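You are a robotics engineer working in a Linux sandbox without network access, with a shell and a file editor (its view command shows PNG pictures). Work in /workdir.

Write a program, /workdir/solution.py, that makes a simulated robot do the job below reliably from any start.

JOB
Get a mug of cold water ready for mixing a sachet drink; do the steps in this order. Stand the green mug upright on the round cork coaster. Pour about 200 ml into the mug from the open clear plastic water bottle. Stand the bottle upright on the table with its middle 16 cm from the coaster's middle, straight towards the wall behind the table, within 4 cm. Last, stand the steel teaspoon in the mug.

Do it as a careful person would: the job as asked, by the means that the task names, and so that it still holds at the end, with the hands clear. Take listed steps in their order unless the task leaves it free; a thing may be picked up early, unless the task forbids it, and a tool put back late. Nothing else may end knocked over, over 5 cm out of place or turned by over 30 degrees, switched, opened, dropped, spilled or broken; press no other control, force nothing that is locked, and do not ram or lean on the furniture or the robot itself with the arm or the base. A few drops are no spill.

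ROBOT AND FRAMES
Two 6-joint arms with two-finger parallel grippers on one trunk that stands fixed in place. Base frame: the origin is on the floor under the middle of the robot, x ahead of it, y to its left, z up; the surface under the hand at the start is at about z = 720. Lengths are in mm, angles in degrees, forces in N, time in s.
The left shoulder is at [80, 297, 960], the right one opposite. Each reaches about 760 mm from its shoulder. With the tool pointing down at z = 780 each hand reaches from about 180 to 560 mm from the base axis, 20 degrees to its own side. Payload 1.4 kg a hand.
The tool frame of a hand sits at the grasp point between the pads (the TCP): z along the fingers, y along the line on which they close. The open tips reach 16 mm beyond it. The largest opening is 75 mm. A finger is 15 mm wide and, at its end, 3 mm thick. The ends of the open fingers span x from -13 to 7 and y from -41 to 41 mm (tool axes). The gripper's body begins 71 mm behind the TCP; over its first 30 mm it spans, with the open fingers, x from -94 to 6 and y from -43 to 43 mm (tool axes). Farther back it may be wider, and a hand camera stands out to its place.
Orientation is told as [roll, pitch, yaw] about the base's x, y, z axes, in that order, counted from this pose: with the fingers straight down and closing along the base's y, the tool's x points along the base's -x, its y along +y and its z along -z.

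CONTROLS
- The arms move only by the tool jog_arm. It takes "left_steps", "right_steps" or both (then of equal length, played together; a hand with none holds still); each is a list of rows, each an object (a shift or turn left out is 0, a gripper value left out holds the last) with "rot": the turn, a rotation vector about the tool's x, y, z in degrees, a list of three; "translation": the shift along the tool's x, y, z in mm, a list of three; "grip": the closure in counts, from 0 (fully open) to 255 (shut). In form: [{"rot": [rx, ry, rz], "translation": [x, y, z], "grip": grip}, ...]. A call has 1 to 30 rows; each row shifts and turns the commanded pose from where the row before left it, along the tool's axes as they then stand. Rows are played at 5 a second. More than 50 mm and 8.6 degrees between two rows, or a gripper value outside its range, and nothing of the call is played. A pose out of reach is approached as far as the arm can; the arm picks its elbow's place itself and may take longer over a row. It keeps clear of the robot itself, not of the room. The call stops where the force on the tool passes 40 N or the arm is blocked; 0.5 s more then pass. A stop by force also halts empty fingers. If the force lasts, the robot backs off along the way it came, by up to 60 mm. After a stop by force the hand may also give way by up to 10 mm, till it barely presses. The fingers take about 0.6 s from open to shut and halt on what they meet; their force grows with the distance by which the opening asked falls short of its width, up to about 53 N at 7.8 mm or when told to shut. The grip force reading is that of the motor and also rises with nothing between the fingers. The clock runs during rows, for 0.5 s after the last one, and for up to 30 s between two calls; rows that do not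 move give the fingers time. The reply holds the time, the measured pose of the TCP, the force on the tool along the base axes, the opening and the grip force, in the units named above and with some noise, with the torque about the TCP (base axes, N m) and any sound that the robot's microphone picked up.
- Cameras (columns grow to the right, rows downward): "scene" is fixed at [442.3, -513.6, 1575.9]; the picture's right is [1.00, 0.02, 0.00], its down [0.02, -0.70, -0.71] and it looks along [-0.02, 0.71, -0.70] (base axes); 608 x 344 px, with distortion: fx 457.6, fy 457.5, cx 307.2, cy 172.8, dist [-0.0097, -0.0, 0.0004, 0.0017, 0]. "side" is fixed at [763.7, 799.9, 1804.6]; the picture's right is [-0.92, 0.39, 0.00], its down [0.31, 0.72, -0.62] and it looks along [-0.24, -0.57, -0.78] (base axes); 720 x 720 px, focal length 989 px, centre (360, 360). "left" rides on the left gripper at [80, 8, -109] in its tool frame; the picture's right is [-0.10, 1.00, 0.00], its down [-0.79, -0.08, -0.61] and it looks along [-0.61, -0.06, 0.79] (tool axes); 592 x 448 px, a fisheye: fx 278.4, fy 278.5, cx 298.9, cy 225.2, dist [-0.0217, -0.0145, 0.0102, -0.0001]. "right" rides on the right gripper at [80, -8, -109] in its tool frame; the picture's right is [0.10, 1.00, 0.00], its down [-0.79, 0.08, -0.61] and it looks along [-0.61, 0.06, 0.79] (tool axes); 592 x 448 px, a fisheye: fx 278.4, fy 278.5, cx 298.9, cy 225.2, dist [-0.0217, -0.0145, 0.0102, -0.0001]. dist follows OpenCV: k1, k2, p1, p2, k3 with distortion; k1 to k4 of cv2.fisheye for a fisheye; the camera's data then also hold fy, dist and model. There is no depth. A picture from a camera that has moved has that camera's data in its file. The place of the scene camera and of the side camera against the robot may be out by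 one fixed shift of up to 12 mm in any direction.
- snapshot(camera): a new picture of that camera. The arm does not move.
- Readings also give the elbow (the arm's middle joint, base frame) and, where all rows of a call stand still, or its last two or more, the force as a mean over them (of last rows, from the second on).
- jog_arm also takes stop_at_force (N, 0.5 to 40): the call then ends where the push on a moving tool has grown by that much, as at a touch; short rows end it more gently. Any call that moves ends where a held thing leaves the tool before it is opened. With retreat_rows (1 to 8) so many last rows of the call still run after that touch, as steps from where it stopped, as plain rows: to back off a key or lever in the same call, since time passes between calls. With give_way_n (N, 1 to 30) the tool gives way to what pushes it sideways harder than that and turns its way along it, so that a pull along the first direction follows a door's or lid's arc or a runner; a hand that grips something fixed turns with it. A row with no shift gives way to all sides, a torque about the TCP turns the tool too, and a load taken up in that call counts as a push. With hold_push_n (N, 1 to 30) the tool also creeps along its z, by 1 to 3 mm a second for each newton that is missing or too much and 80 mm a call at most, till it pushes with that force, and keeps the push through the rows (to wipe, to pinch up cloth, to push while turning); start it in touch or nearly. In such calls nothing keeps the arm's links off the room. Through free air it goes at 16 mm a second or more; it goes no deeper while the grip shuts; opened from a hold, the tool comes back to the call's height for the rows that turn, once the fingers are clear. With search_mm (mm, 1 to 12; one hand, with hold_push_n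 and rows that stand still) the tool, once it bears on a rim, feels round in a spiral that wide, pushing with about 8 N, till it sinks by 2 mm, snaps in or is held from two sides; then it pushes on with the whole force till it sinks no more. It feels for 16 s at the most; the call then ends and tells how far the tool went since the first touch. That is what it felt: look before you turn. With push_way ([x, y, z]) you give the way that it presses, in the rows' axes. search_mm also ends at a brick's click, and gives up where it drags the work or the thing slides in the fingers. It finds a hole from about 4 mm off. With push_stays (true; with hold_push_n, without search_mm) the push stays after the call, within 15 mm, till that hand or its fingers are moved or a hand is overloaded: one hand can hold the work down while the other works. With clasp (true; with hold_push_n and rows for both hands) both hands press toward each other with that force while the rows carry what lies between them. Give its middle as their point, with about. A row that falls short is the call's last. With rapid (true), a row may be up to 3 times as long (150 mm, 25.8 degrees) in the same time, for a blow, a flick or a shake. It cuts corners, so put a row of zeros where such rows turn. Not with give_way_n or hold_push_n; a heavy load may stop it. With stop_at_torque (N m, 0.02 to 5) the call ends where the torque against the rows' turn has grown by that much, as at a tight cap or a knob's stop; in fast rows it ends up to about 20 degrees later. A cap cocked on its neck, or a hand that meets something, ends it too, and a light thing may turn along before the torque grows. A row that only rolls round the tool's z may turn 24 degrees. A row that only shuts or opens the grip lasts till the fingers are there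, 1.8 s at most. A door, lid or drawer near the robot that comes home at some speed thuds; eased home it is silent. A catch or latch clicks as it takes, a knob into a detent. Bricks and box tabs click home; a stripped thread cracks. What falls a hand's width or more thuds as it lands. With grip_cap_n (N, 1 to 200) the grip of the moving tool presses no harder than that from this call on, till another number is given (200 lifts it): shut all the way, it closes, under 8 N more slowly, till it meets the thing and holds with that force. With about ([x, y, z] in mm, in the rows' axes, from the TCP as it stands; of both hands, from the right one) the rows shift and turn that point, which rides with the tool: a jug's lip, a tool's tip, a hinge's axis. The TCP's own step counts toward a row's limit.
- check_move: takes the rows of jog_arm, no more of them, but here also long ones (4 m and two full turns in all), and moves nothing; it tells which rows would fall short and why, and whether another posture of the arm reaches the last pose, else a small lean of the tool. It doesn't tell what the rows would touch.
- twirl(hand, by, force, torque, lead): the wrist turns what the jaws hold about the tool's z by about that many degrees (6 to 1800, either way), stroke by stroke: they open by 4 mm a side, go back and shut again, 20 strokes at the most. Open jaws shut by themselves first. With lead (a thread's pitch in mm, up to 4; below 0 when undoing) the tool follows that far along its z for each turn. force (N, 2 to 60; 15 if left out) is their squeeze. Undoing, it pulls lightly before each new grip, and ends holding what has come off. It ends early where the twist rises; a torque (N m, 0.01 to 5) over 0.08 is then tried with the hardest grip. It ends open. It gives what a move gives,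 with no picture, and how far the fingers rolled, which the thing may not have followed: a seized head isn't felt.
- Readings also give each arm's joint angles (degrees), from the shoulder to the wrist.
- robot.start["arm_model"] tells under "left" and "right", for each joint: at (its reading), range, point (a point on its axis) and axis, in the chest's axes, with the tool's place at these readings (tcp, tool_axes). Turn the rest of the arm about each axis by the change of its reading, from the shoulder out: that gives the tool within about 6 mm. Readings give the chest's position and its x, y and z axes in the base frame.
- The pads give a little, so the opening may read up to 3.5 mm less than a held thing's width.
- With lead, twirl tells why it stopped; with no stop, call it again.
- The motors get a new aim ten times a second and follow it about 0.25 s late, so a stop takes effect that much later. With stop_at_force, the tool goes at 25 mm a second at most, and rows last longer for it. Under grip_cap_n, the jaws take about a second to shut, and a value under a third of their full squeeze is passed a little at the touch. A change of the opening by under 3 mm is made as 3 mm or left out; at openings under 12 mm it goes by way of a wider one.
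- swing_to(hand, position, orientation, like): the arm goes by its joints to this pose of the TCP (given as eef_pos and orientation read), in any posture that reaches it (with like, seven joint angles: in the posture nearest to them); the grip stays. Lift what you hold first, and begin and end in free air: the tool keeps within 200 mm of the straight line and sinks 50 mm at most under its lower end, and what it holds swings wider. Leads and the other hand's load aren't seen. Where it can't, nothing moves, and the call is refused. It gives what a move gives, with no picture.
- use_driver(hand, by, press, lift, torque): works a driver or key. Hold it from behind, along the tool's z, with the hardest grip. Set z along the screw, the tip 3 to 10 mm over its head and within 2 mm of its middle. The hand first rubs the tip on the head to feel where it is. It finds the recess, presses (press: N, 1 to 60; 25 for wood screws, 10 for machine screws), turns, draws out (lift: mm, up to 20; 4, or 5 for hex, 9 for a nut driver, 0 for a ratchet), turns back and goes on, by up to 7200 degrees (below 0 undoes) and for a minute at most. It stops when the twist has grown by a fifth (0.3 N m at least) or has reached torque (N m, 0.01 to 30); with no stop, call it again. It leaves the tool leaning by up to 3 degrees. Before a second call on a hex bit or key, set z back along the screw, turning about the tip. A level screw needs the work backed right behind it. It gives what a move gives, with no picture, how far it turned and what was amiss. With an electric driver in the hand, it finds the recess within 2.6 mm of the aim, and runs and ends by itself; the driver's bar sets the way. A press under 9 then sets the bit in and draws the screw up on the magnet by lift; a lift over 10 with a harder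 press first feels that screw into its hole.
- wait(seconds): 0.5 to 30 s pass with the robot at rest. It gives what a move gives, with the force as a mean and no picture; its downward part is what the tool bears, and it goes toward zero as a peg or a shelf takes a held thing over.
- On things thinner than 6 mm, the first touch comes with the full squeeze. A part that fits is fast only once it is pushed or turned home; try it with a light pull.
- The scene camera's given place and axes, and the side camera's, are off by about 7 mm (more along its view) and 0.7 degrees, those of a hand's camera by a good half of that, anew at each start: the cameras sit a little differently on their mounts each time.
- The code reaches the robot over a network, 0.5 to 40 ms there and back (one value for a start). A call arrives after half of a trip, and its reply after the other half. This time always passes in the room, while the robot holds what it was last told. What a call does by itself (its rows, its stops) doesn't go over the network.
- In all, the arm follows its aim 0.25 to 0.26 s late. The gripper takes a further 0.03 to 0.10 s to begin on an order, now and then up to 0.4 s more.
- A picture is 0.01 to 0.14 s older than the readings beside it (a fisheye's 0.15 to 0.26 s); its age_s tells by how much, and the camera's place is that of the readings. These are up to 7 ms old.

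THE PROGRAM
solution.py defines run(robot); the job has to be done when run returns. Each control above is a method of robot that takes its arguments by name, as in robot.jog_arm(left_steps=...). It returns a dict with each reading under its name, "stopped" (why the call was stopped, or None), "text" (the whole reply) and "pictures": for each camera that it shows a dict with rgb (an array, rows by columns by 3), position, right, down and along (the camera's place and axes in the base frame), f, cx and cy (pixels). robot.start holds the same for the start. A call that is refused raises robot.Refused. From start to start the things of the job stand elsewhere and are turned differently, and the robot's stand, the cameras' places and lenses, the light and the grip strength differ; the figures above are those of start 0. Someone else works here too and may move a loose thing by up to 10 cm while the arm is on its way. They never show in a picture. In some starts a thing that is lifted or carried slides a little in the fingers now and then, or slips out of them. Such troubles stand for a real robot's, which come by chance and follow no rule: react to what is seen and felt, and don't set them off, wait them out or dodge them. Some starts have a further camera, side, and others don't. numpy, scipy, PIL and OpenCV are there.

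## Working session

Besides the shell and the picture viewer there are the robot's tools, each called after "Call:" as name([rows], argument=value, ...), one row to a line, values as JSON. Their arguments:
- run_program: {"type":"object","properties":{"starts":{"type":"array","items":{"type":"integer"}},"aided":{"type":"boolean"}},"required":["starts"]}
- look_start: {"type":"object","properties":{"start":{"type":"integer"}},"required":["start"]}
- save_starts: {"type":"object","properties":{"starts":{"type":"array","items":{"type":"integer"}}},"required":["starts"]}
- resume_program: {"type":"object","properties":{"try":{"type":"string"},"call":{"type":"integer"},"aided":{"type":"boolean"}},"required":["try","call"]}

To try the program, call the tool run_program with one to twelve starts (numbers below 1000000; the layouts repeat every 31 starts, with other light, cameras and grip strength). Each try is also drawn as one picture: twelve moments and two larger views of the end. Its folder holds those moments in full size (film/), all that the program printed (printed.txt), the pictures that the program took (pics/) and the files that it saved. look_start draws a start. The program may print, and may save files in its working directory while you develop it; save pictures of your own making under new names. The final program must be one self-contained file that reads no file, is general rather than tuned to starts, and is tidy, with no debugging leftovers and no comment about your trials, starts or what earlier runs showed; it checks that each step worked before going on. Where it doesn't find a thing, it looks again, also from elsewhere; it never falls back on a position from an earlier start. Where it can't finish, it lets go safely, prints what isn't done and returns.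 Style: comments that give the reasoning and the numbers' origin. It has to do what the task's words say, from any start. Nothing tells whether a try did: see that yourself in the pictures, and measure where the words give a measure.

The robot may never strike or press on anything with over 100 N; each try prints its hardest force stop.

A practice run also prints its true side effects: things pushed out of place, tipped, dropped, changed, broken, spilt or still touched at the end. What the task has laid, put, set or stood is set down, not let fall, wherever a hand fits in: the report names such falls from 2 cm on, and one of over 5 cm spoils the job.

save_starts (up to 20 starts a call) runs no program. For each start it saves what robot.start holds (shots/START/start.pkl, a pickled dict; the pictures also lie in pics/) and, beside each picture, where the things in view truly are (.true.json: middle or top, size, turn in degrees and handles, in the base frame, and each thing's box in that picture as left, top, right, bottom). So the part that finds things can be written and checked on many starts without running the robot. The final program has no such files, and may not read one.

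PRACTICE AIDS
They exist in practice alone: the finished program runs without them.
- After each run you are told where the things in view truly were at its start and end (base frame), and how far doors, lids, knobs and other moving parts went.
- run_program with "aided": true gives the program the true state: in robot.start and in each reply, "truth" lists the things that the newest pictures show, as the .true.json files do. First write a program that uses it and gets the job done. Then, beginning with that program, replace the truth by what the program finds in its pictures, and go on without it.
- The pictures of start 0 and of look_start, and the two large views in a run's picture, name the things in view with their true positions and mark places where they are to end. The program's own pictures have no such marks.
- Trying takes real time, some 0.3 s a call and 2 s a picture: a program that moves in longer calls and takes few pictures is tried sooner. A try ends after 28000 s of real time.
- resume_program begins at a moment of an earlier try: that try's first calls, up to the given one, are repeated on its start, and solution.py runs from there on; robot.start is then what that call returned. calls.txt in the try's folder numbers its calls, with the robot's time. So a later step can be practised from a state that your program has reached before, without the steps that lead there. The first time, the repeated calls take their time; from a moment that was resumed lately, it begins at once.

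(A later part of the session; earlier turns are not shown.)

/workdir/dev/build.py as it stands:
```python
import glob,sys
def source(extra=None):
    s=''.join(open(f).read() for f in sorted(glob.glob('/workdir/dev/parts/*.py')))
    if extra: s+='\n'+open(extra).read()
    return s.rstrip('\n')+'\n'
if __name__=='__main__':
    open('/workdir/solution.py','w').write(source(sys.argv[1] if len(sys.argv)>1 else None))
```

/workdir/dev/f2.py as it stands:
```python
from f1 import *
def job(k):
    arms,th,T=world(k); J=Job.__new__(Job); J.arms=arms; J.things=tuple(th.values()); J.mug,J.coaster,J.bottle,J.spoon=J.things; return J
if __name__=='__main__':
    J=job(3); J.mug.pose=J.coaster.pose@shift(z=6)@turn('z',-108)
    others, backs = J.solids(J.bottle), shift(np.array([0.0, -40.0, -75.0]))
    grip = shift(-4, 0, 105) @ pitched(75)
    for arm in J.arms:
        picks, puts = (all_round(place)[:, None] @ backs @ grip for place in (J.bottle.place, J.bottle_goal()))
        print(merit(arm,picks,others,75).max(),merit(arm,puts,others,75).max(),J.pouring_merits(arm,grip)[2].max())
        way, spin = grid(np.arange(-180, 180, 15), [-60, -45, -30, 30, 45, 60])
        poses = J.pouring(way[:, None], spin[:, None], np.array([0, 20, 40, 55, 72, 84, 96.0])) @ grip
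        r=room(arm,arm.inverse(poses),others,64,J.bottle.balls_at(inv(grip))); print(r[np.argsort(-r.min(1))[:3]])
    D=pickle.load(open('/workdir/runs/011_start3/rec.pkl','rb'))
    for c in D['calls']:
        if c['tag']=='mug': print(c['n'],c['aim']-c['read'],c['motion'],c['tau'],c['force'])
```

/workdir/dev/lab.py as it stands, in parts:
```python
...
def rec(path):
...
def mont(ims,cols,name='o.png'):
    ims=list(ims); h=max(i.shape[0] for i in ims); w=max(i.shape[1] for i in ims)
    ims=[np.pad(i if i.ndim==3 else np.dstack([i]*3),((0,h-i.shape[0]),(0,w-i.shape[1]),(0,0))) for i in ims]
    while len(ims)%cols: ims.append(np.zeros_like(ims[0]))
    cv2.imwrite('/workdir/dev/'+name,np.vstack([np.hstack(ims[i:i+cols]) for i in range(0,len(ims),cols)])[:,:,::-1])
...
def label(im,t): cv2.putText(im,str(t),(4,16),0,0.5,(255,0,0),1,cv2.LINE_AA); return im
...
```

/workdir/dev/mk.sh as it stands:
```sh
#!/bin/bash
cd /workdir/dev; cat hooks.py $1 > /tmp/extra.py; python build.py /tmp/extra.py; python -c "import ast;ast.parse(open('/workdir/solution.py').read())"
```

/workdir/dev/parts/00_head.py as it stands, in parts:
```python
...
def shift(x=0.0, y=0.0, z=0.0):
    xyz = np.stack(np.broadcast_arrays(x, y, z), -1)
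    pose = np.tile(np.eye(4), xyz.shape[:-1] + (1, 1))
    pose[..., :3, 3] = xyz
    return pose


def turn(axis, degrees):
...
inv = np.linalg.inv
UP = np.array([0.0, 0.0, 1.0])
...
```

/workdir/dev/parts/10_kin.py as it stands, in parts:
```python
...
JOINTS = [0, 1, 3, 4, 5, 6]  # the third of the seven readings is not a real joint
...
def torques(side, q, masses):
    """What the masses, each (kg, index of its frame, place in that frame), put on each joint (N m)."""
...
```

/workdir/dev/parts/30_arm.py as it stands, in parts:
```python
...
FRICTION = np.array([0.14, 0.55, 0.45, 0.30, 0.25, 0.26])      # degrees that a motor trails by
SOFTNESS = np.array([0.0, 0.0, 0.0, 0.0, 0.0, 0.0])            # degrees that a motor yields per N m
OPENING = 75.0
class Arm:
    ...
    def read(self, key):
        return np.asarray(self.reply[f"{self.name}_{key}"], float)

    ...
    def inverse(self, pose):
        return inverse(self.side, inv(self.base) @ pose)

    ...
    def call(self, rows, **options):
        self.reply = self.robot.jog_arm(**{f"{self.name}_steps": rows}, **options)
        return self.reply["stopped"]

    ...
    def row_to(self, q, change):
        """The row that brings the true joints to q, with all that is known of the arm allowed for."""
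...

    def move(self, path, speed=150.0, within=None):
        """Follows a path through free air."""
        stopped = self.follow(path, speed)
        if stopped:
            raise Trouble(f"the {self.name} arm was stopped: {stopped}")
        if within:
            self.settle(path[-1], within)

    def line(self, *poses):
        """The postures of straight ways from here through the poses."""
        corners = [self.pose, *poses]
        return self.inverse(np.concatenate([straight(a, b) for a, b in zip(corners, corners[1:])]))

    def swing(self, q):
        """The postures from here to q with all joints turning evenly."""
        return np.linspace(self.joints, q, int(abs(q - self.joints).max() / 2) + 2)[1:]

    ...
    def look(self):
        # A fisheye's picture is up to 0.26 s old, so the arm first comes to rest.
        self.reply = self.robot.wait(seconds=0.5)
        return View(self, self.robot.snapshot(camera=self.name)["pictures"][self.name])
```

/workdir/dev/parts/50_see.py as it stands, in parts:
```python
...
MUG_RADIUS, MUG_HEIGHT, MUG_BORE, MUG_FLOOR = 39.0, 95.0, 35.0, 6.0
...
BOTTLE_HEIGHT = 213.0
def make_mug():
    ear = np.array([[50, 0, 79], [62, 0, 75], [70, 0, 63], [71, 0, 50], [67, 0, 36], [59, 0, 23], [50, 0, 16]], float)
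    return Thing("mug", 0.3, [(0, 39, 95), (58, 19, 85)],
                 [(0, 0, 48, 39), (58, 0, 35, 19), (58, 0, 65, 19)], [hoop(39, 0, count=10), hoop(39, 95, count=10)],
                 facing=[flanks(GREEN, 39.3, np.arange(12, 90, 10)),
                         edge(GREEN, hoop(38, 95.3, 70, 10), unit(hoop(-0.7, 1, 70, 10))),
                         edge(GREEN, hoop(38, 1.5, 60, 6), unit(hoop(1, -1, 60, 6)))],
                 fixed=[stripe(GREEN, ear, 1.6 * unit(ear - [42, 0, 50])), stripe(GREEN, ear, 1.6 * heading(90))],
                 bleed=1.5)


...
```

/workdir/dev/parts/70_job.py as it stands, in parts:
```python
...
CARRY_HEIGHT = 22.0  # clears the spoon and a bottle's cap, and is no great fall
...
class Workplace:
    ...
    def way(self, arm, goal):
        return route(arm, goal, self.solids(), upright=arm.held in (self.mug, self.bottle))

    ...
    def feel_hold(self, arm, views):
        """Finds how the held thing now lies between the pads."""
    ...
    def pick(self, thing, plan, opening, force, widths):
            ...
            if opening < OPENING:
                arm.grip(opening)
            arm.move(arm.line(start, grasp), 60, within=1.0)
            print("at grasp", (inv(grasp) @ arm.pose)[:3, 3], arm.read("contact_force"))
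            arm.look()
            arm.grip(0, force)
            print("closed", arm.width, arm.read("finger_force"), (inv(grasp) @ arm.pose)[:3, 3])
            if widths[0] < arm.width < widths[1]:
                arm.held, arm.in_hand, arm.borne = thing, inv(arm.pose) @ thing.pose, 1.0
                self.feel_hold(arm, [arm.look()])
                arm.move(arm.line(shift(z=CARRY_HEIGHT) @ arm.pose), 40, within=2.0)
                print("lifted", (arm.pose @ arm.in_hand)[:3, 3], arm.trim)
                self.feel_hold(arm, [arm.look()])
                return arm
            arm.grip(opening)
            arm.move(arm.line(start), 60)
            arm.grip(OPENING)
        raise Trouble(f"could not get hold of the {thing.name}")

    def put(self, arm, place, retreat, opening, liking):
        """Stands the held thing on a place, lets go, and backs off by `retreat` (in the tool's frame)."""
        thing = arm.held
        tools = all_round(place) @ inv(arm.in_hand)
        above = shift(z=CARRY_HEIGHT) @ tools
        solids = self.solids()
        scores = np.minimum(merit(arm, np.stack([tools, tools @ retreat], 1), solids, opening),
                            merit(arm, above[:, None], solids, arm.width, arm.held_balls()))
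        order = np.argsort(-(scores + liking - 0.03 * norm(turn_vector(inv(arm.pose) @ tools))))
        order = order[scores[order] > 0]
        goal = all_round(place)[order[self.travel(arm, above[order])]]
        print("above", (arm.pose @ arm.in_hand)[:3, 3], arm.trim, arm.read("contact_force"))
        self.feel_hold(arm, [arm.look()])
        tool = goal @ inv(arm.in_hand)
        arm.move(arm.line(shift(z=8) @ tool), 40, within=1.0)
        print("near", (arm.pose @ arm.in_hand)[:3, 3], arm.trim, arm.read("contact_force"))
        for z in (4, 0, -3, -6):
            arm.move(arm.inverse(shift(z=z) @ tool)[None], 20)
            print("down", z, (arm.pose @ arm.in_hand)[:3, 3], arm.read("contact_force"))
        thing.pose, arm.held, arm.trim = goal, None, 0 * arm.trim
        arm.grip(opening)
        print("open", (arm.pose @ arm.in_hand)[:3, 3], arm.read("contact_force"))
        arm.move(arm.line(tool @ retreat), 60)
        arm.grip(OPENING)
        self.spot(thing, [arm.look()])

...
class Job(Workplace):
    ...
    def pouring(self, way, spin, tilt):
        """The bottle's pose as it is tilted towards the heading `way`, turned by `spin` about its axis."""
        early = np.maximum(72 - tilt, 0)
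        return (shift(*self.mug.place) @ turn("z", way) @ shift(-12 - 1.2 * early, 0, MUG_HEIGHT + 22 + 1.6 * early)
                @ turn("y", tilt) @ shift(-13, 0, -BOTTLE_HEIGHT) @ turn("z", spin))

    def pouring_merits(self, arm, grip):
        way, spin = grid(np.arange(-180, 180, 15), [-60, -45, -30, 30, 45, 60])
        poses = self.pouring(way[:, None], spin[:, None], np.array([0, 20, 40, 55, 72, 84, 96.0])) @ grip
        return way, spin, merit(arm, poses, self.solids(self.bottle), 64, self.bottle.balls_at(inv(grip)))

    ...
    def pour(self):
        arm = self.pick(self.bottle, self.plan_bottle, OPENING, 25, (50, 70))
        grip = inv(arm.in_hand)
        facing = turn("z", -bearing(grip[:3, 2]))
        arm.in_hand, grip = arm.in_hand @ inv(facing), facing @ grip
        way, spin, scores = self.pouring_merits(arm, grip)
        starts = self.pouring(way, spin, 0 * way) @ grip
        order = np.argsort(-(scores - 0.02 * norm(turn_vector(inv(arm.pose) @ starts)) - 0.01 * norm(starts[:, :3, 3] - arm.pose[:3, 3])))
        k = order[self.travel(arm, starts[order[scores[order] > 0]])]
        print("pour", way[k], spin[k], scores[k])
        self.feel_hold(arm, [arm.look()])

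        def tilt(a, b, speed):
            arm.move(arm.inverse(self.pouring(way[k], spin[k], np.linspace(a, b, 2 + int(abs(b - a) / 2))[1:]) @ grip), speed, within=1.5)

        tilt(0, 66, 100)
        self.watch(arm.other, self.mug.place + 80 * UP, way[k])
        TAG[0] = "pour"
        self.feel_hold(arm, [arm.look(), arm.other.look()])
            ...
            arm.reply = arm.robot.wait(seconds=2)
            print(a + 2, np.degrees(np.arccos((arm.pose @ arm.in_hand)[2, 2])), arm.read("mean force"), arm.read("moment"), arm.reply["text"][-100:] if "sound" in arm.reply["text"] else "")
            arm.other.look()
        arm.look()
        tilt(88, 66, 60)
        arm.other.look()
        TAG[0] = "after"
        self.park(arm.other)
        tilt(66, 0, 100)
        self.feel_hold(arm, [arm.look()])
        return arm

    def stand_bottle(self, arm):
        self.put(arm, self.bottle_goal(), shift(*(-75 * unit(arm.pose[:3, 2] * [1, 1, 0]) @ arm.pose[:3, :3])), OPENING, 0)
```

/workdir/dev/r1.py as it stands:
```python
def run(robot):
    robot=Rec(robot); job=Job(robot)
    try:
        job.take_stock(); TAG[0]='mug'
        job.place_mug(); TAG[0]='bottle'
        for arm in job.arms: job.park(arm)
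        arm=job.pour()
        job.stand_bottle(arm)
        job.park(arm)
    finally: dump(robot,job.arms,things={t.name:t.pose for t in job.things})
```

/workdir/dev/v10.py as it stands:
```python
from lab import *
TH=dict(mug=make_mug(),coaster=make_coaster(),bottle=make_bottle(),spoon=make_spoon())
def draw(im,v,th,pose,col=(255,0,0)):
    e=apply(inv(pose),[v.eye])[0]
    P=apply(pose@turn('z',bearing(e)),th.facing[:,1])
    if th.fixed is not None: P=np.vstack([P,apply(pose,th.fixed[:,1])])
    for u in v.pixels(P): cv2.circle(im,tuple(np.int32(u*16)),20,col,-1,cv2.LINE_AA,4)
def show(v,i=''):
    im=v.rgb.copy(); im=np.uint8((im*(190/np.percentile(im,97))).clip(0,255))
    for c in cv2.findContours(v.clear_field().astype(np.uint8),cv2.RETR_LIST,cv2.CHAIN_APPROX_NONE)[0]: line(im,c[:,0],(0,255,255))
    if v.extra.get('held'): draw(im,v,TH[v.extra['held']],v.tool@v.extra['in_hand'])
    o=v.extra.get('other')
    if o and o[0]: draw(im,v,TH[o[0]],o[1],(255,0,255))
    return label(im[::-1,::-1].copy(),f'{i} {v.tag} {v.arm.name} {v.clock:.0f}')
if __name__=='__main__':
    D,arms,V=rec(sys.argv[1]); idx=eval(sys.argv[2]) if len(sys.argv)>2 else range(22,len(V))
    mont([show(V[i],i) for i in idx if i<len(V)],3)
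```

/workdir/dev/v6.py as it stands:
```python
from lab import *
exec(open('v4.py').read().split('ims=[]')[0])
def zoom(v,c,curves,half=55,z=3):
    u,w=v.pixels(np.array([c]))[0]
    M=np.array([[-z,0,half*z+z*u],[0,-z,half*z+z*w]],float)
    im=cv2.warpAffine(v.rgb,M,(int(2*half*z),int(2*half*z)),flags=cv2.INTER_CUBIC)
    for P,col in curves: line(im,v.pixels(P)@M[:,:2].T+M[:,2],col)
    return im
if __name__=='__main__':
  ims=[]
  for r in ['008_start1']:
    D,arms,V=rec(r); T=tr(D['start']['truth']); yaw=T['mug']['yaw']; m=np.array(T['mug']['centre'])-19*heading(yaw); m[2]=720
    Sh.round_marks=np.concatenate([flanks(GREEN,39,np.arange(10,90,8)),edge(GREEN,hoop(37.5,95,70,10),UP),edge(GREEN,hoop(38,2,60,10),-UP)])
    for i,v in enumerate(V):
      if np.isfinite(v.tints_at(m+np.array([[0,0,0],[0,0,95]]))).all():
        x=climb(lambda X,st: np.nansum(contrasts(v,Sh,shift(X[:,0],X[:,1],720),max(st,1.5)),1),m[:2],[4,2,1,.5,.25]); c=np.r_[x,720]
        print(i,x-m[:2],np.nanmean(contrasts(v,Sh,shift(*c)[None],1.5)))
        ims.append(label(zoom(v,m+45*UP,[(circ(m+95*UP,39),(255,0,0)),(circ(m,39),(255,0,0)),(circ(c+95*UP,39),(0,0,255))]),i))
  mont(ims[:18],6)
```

```bash
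cd /workdir/dev; python - <<'EOF'
p='parts/30_arm.py'; s=open(p).read()
s=s.replace("np.array([0.0, 0.0, 0.0, 0.0, 0.0, 0.0])            #","np.array([0.72, 0.72, 0.72, 5.7, 5.7, 5.7])         #")
s=s.replace('''    def move(self''','''    def bear(self, share, q):
        """Takes over or hands back the held thing's weight, with the aim kept on posture q."""
        rows = []
        for self.borne in np.linspace(self.borne, share, 4)[1:]:
            self.trim = 0.5 * self.trim
            rows.append(self.row_to(q, 0 * q))
        self.call(rows)

    def weigh(self):
        """The held mass (kg) by how far the motors yield, in the mean of a rise and a fall, so friction cancels."""
        q, yields = self.joints, 0
        slope = SOFTNESS * torques(self.side, q, self.load) / self.held.mass
        for goal in (q - 3 * np.sign(slope), q):
            self.move(self.swing(goal), 60)
            yields += (self.read("joint angles")[JOINTS] - inverse(self.side, self.aim)) / 2
        print("weigh", yields, slope, yields / slope)
        weights = slope / FRICTION ** 2
        return yields @ weights / (slope @ weights)

    def move(self''')
open(p,'w').write(s)
p='parts/50_see.py'; s=open(p).read()
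s=s.replace('"mug", 0.3,','"mug", 0.34,')
open(p,'w').write(s)
p='parts/70_job.py'; s=open(p).read()
s=s.replace("""                arm.held, arm.in_hand, arm.borne = thing, inv(arm.pose) @ thing.pose, 1.0
                self.feel_hold(arm, [arm.look()])
                arm.move(arm.line(shift(z=CARRY_HEIGHT) @ arm.pose), 40, within=2.0)
""","""                arm.held, arm.in_hand, arm.borne = thing, inv(arm.pose) @ thing.pose, 0.0
                self.feel_hold(arm, [arm.look()])
                lift = arm.line(shift(z=CARRY_HEIGHT) @ arm.pose)
                arm.bear(1.0, lift[0] / 2 + arm.joints / 2)
                arm.move(lift, 40, within=2.0)
                thing.mass = arm.weigh()
                print("mass", thing.mass)
""")
a=s.index("        for z in (4, 0, -3, -6):"); b=s.index("        thing.pose, arm.held, arm.trim")
s=s[:a]+"""        arm.move(arm.line(shift(z=1) @ tool), 20)
        print("down", (arm.pose @ arm.in_hand)[:3, 3], arm.read("contact_force"))
        arm.bear(0.0, arm.inverse(shift(z=-1) @ tool))
        print("down", (arm.pose @ arm.in_hand)[:3, 3], arm.read("contact_force"))
"""+s[b:]
a=s.index("        early = np.maximum(72"); b=s.index("    def pouring_merits")
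s=s[:a]+"""        cos, sin = np.cos(np.radians(tilt)), np.sin(np.radians(tilt))
        back = 12 + 1.6 * np.maximum(45 - tilt, 0)
        up = np.maximum(MUG_HEIGHT + 22 + 0.7 * np.maximum(85 - tilt, 0), BOTTLE_HEIGHT * cos + 19 * sin + CARRY_HEIGHT)
        return (shift(*self.mug.place) @ turn("z", way) @ shift(-back, 0, up)
                @ turn("y", tilt) @ shift(-13, 0, -BOTTLE_HEIGHT) @ turn("z", spin))

"""+s[b:]
s=s.replace("""        tilt(66, 0, 100)
""","""        tilt(66, 0, 100)
        self.bottle.mass = arm.weigh()
        arm.trim = 0 * arm.trim
        print("mass", self.bottle.mass)
""").replace("""        print("pour", way[k], spin[k], scores[k])
""","""        print("pour", way[k], spin[k], scores[k], arm.weigh())
""")
open(p,'w').write(s)
EOF
python f2.py | head -8; ./mk.sh r1.py
```

```text
43.69776098410082 43.65535419390195 35.473393881222655
[[26.   28.4  28.75 24.72 17.08 17.26 18.79]
 [26.   28.47 28.89 24.72 17.08 17.26 20.39]
 [18.02 24.99 29.08 24.72 17.08 17.26 20.39]]
43.32984276951434 44.3294851461636 35.5790087707621
[[24.95 28.47 28.89 24.72 17.08 17.26 20.39]
 [26.   28.57 29.08 24.72 17.08 17.26 20.39]
 [21.38 24.07 29.08 24.72 17.08 17.26 20.39]]
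```

Call:
run_program(starts=[3], aided=true)

```text
start 3: the program ran to its end; ended at 336 s after 258 calls; force stops 0; side effects: none; picture: runs/012_start3/film.png
truly, at the start (base frame, mm): mug middle [651.0, -27.0, 767.0], turned -110.0 degrees; coaster top [470.0, 67.0, 726.0], turned -90.0 degrees; water bottle middle [489.0, -123.0, 826.0], turned 77.0 degrees; pale worktable top top [627.0, -290.0, 720.0], turned -90.0 degrees; teaspoon middle [559.0, 275.0, 727.0], turned -40.0 degrees; coaster middle [470.0, 67.0, 723.0], turned -90.0 degrees
truly, at the end (base frame, mm): mug middle [474.0, 44.0, 773.0], turned -105.0 degrees; coaster top [470.0, 67.0, 726.0], turned -90.0 degrees; water bottle middle [625.0, 62.0, 826.0], turned 93.0 degrees; pale worktable top top [627.0, -290.0, 720.0], turned -90.0 degrees; teaspoon middle [559.0, 275.0, 727.0], turned -40.0 degrees
truly, parts that move: kettle switch turns from 0 (shut) to 14 (open) degrees: 0 at the start, 0 to 0 on the way, 0 at the end; kettle lid turns from 0 (shut) to 78 (open) degrees: -0 at the start, -0 to -0 on the way, -0 at the end
.72] [-0.34  0.28 -0.57  0.63 -0.    0.05] [-4.5  2.2 -2.1]
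hold mug [-5.03  0.    4.98] [-0.  -2.1  0. ] 0.63 7.3
near [467.75  63.71 733.65] [-0.23  0.2   0.29  0.03  0.1   0.21] [ 0.3 -0.3  0.1]
down [468.83  63.41 727.97] [ 0.3 -1.3  1.3]
down [468.4   60.92 728.32] [0.5 1.2 5. ]
open [468.05  61.97 726.76] [-0.8  0.1  2.4]
spot mug [12.41 -8.15  0.  ] -106.50000000000001 0.75
bottle right 49.27081503461198 [ 12.67  40.59 131.81 -65.32  58.66  -8.4 ]
spot bottle [-4.5 44.   0. ] 0.0 0.1
at grasp [ 1.05 -0.76  1.42] [ 0.6 -0.4 -0.7]
closed 57.6 20.8 [ 0.68 -1.01  1.49]
hold bottle [0.39 0.   7.83] [ 0.  -2.7 -0. ] 0.23 57.2
weigh [0.04 1.67 0.73 4.82 0.35 0.06] [ 0.    3.27  2.17 11.11  1.38 -0.12] [  inf  0.51  0.34  0.43  0.25 -0.48]
mass 0.43062433766144675
lifted [ 487.71 -123.62  739.79] [ 0.01 -0.05  0.04 -0.05 -0.05 -0.02]
hold bottle [-0.08 -0.    7.8 ] [ 0.  -3.3 -0. ] 0.22 57.2
weigh [-0.2   1.51  1.19  5.46 -0.32  0.17] [ 0.    3.44  2.39 12.57 -0.04 -0.12] [ -inf  0.44  0.5   0.43  7.39 -1.4 ]
pour 0.0 45.0 35.24568337227225 0.4356704200457028
hold bottle [ 1.92 -0.    1.91] [ 0.  -3.9 -0. ] 0.37 57.2
watch 120.0 60.0 260.0 50.0
hold bottle [1.76 0.   1.82] [-0. -3. -0.] 0.47 57.2
68 67.84782037946086 [-3.78 -1.99 -2.98] [-0.08 -0.19  0.02] 
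70 69.98845143529195 [-4.24 -2.24 -3.3 ] [-0.06 -0.16  0.04] 
72 71.91933473473297 [-3.29 -1.86 -2.69] [-0.11 -0.14  0.04] 
74 74.09214105774468 [ 1.75  0.96 -3.18] [-0.06 -0.09 -0.01] 
76 75.79338127485939 [-4.38 -2.07 -2.99] [-0.04 -0.09  0.02] 
78 77.7282015756442 [-4.68 -2.18 -3.03] [-0.1  -0.15  0.02] 
80 80.22158909646639 [-4.73 -2.14 -2.99] [-0.09 -0.11 -0.01] 
82 82.10231108928933 [-4.88 -2.16 -3.05] [-0.07 -0.16  0.01] 
84 84.2309453438048 [-5.12 -2.04 -2.4 ] [-0.12 -0.06 -0.05] 
86 86.26177783174302 [-3.01 -1.59 -2.1 ] [-0.06  0.01 -0.04] 
88 87.74538964237935 [-5.02 -1.98 -1.91] [-0.09 -0.09 -0.05] 
weigh [ 0.06  0.77  0.64  3.64 -0.16  0.14] [ 0.    3.43  2.38 12.56 -0.07 -0.09] [  inf  0.22  0.27  0.29  2.36 -1.46]
mass 0.2880070987223497
hold bottle [ 0.99  0.   12.04] [ 0.  -0.9  0. ] 0.34 57.2
above [627.65  64.55 742.99] [ 0.1   0.76  0.52  1.13 -0.1  -0.29] [-0.7 -1.1  0. ]
hold bottle [ 0.8  -0.    2.22] [-0.  -7.5  0. ] 0.22 57.2
near [626.87  63.92 725.57] [-0.02  0.12  0.08  1.15 -0.4  -0.42] [ 1.4  0.6 -3.1]
down [627.2   63.25 724.35] [-8.1 -3.2 -0.2]
down [623.21  62.76 716.7 ] [-1.  -1.   2.9]
open [625.2   62.14 717.27] [-4.6 -2.9  2.1]
spot bottle [-86.5  31.5   0. ] 0.0 0.29
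```

```bash
cd /workdir/dev; head -32 /workdir/runs/012_start3/printed.txt; python v10.py 012_start3 "[22,23,26,27,28,29,31,32,33,34,-3,-2]"
```

```text
calibrated on 3408 matches, 0.46 px left over
mug [656.54 -11.43 720.  ] -108.5 0.5253536667436215
coaster [467.5  63.5 720. ] 0.0 0.43998573416782216
bottle [ 489.  -125.5  720. ] 0.0 0.26308351344716135
spoon [590.91 241.99 720.  ] -39.50000000000002 0.4712076199203523
mug left 50.38682534151381 [23.99 70.51 46.86 12.84 91.26  0.81]
spot mug [ 3.15 -2.58  0.  ] -111.50000000000001 0.82
at grasp [0.15 0.9  0.27] [0.1 0.3 2.3]
closed 7.3 52.9 [-2.64 -1.54 -0.09]
hold mug [-5.13  0.    4.35] [ 0.  -2.7  0. ] 0.63 7.3
solution.py:359: RuntimeWarning: divide by zero encountered in divide
  print("weigh", yields, slope, yields / slope)
weigh [-0.1   1.79  0.24  3.47  0.23 -0.67] [ 0.    4.6   2.85  8.59  1.14 -1.45] [-inf 0.39 0.09 0.4  0.2  0.46]
mass 0.3871414075225056
lifted [658.21 -14.6  750.76] [ 0.02 -1.12  1.74 -0.61  0.16 -0.09]
hold mug [-5.02  0.    4.39] [-0.  -2.4  0. ] 0.59 7.3
above [467.23  63.71 747.72] [-0.34  0.28 -0.57  0.63 -0.    0.05] [-4.5  2.2 -2.1]
hold mug [-5.03  0.    4.98] [-0.  -2.1  0. ] 0.63 7.3
near [467.75  63.71 733.65] [-0.23  0.2   0.29  0.03  0.1   0.21] [ 0.3 -0.3  0.1]
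down [468.83  63.41 727.97] [ 0.3 -1.3  1.3]
down [468.4   60.92 728.32] [0.5 1.2 5. ]
open [468.05  61.97 726.76] [-0.8  0.1  2.4]
spot mug [12.41 -8.15  0.  ] -106.50000000000001 0.75
bottle right 49.27081503461198 [ 12.67  40.59 131.81 -65.32  58.66  -8.4 ]
spot bottle [-4.5 44.   0. ] 0.0 0.1
at grasp [ 1.05 -0.76  1.42] [ 0.6 -0.4 -0.7]
closed 57.6 20.8 [ 0.68 -1.01  1.49]
hold bottle [0.39 0.   7.83] [ 0.  -2.7 -0. ] 0.23 57.2
weigh [0.04 1.67 0.73 4.82 0.35 0.06] [ 0.    3.27  2.17 11.11  1.38 -0.12] [  inf  0.51  0.34  0.43  0.25 -0.48]
mass 0.43062433766144675
lifted [ 487.71 -123.62  739.79] [ 0.01 -0.05  0.04 -0.05 -0.05 -0.02]
hold bottle [-0.08 -0.    7.8 ] [ 0.  -3.3 -0. ] 0.22 57.2
```

View /workdir/dev/o.png

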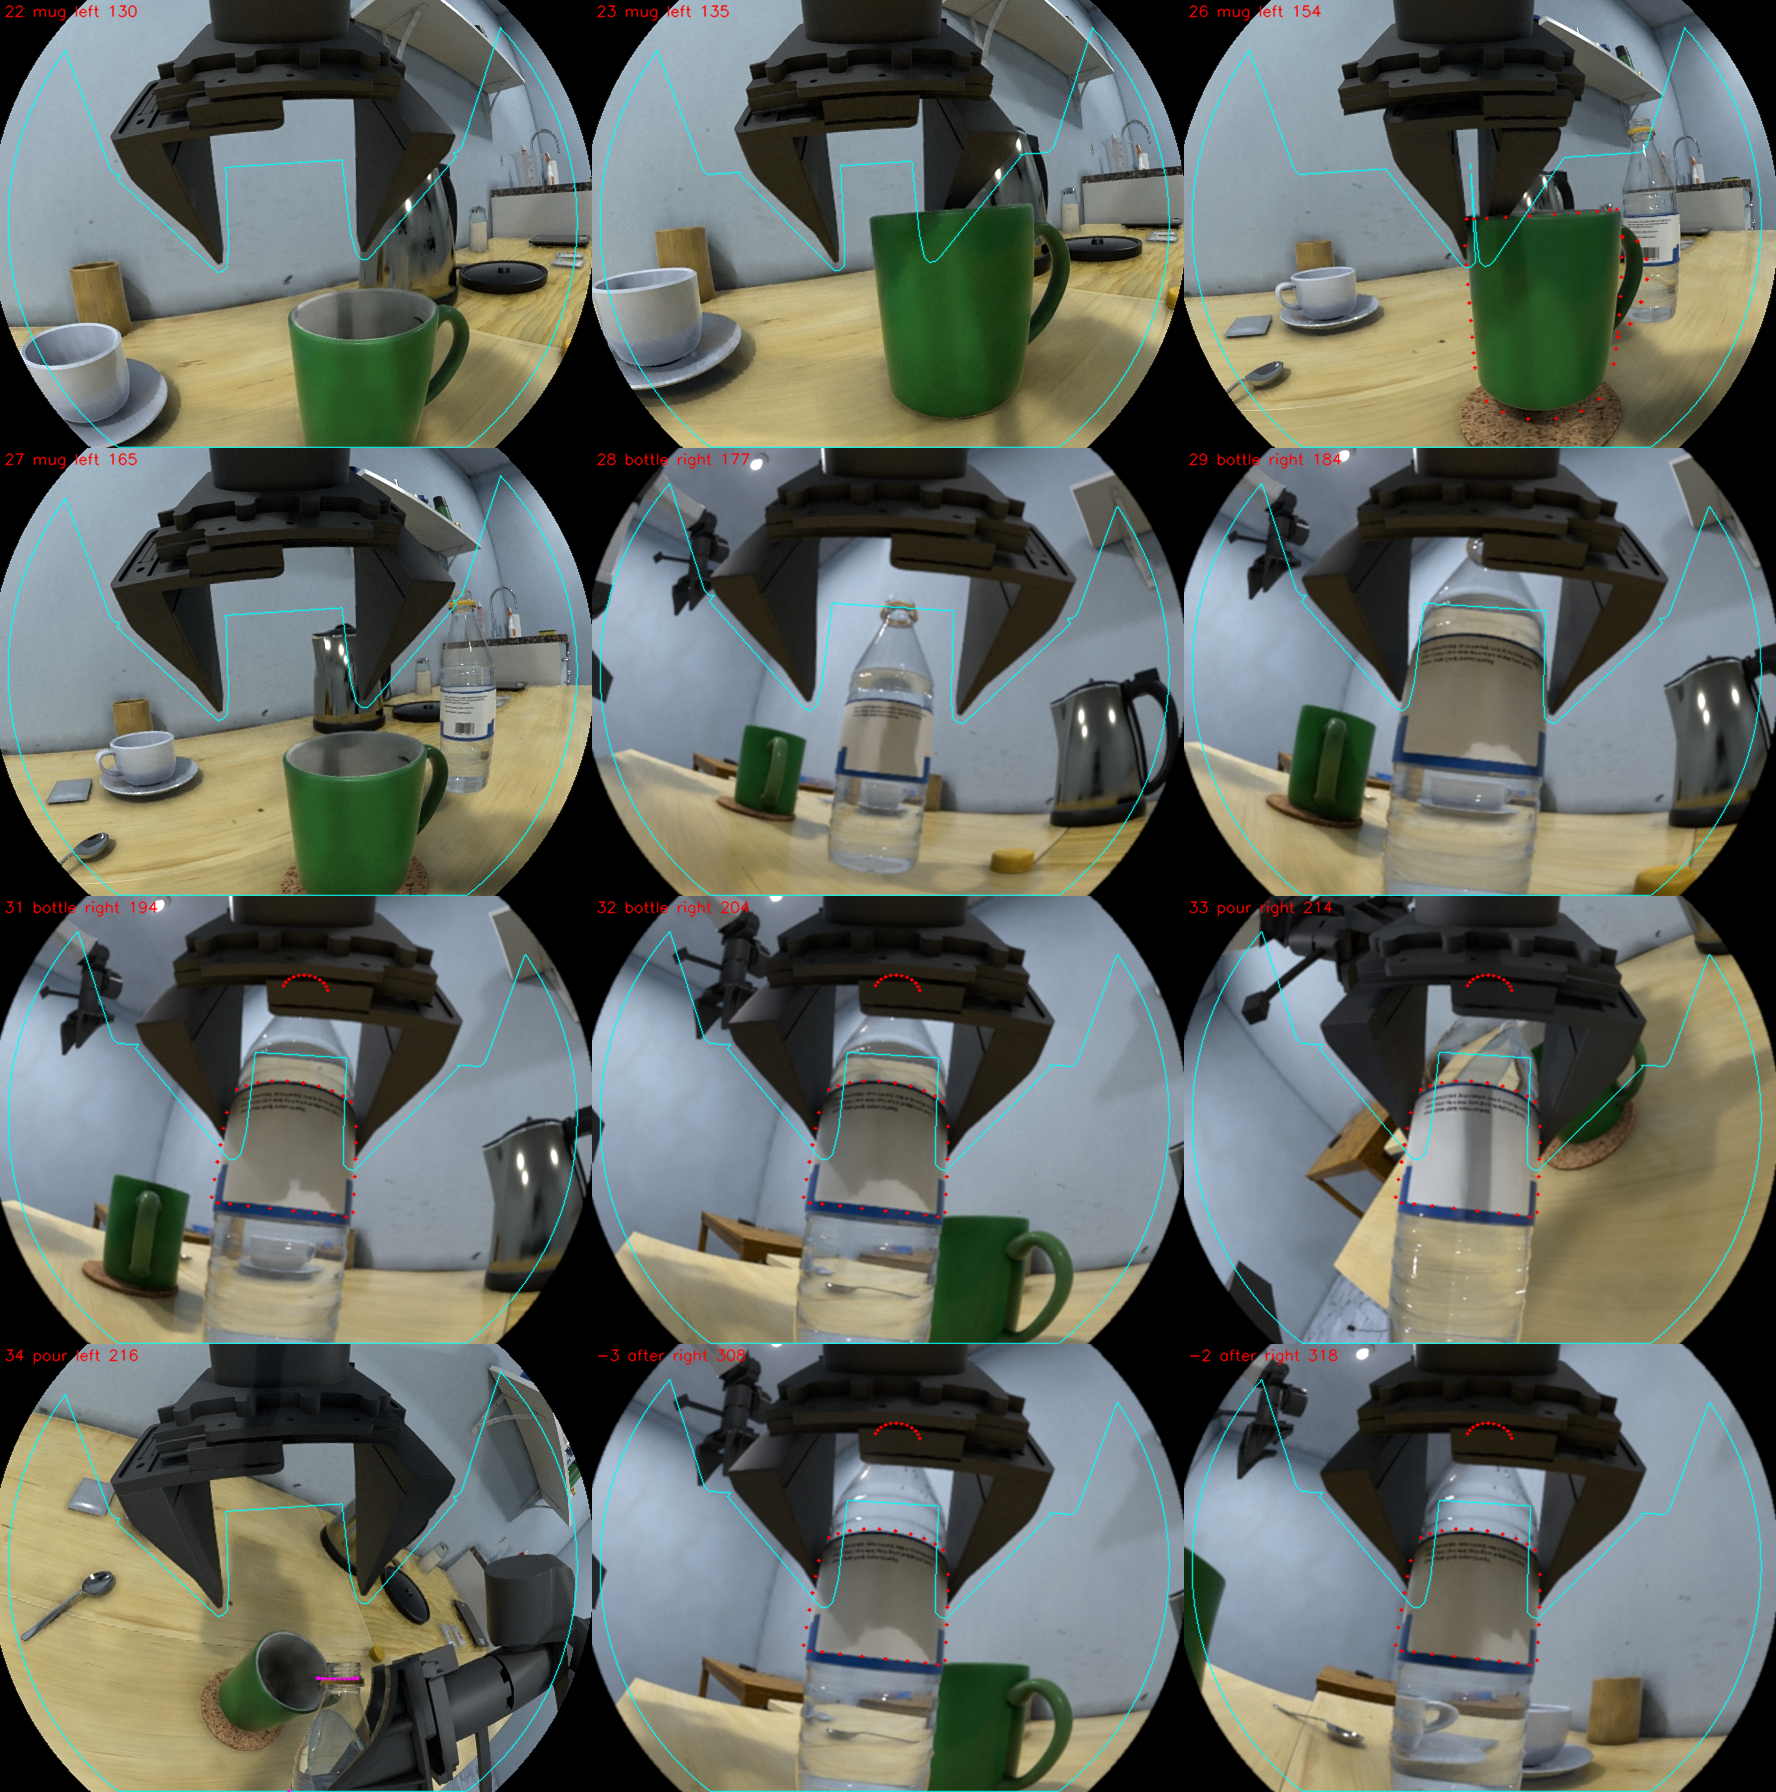

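```bash
cd /workdir/dev; cat > v12.py <<'EOF'
from lab import *
from v6 import zoom
D,arms,V=rec(sys.argv[1]); m=D['things']['mug'][:3,3]
P=[v for v in V if v.tag=='pour' and not v.extra['held']]
mont([label(zoom(v,m+95*UP,[],half=55,z=4),f"{v.clock:.0f} {np.degrees(np.arccos(v.extra['other'][1][2,2])):.1f}") for v in P[eval(sys.argv[2])]],4)
EOF
python v12.py 012_start3 "slice(-12,None)"
```

```text
(no output)
```

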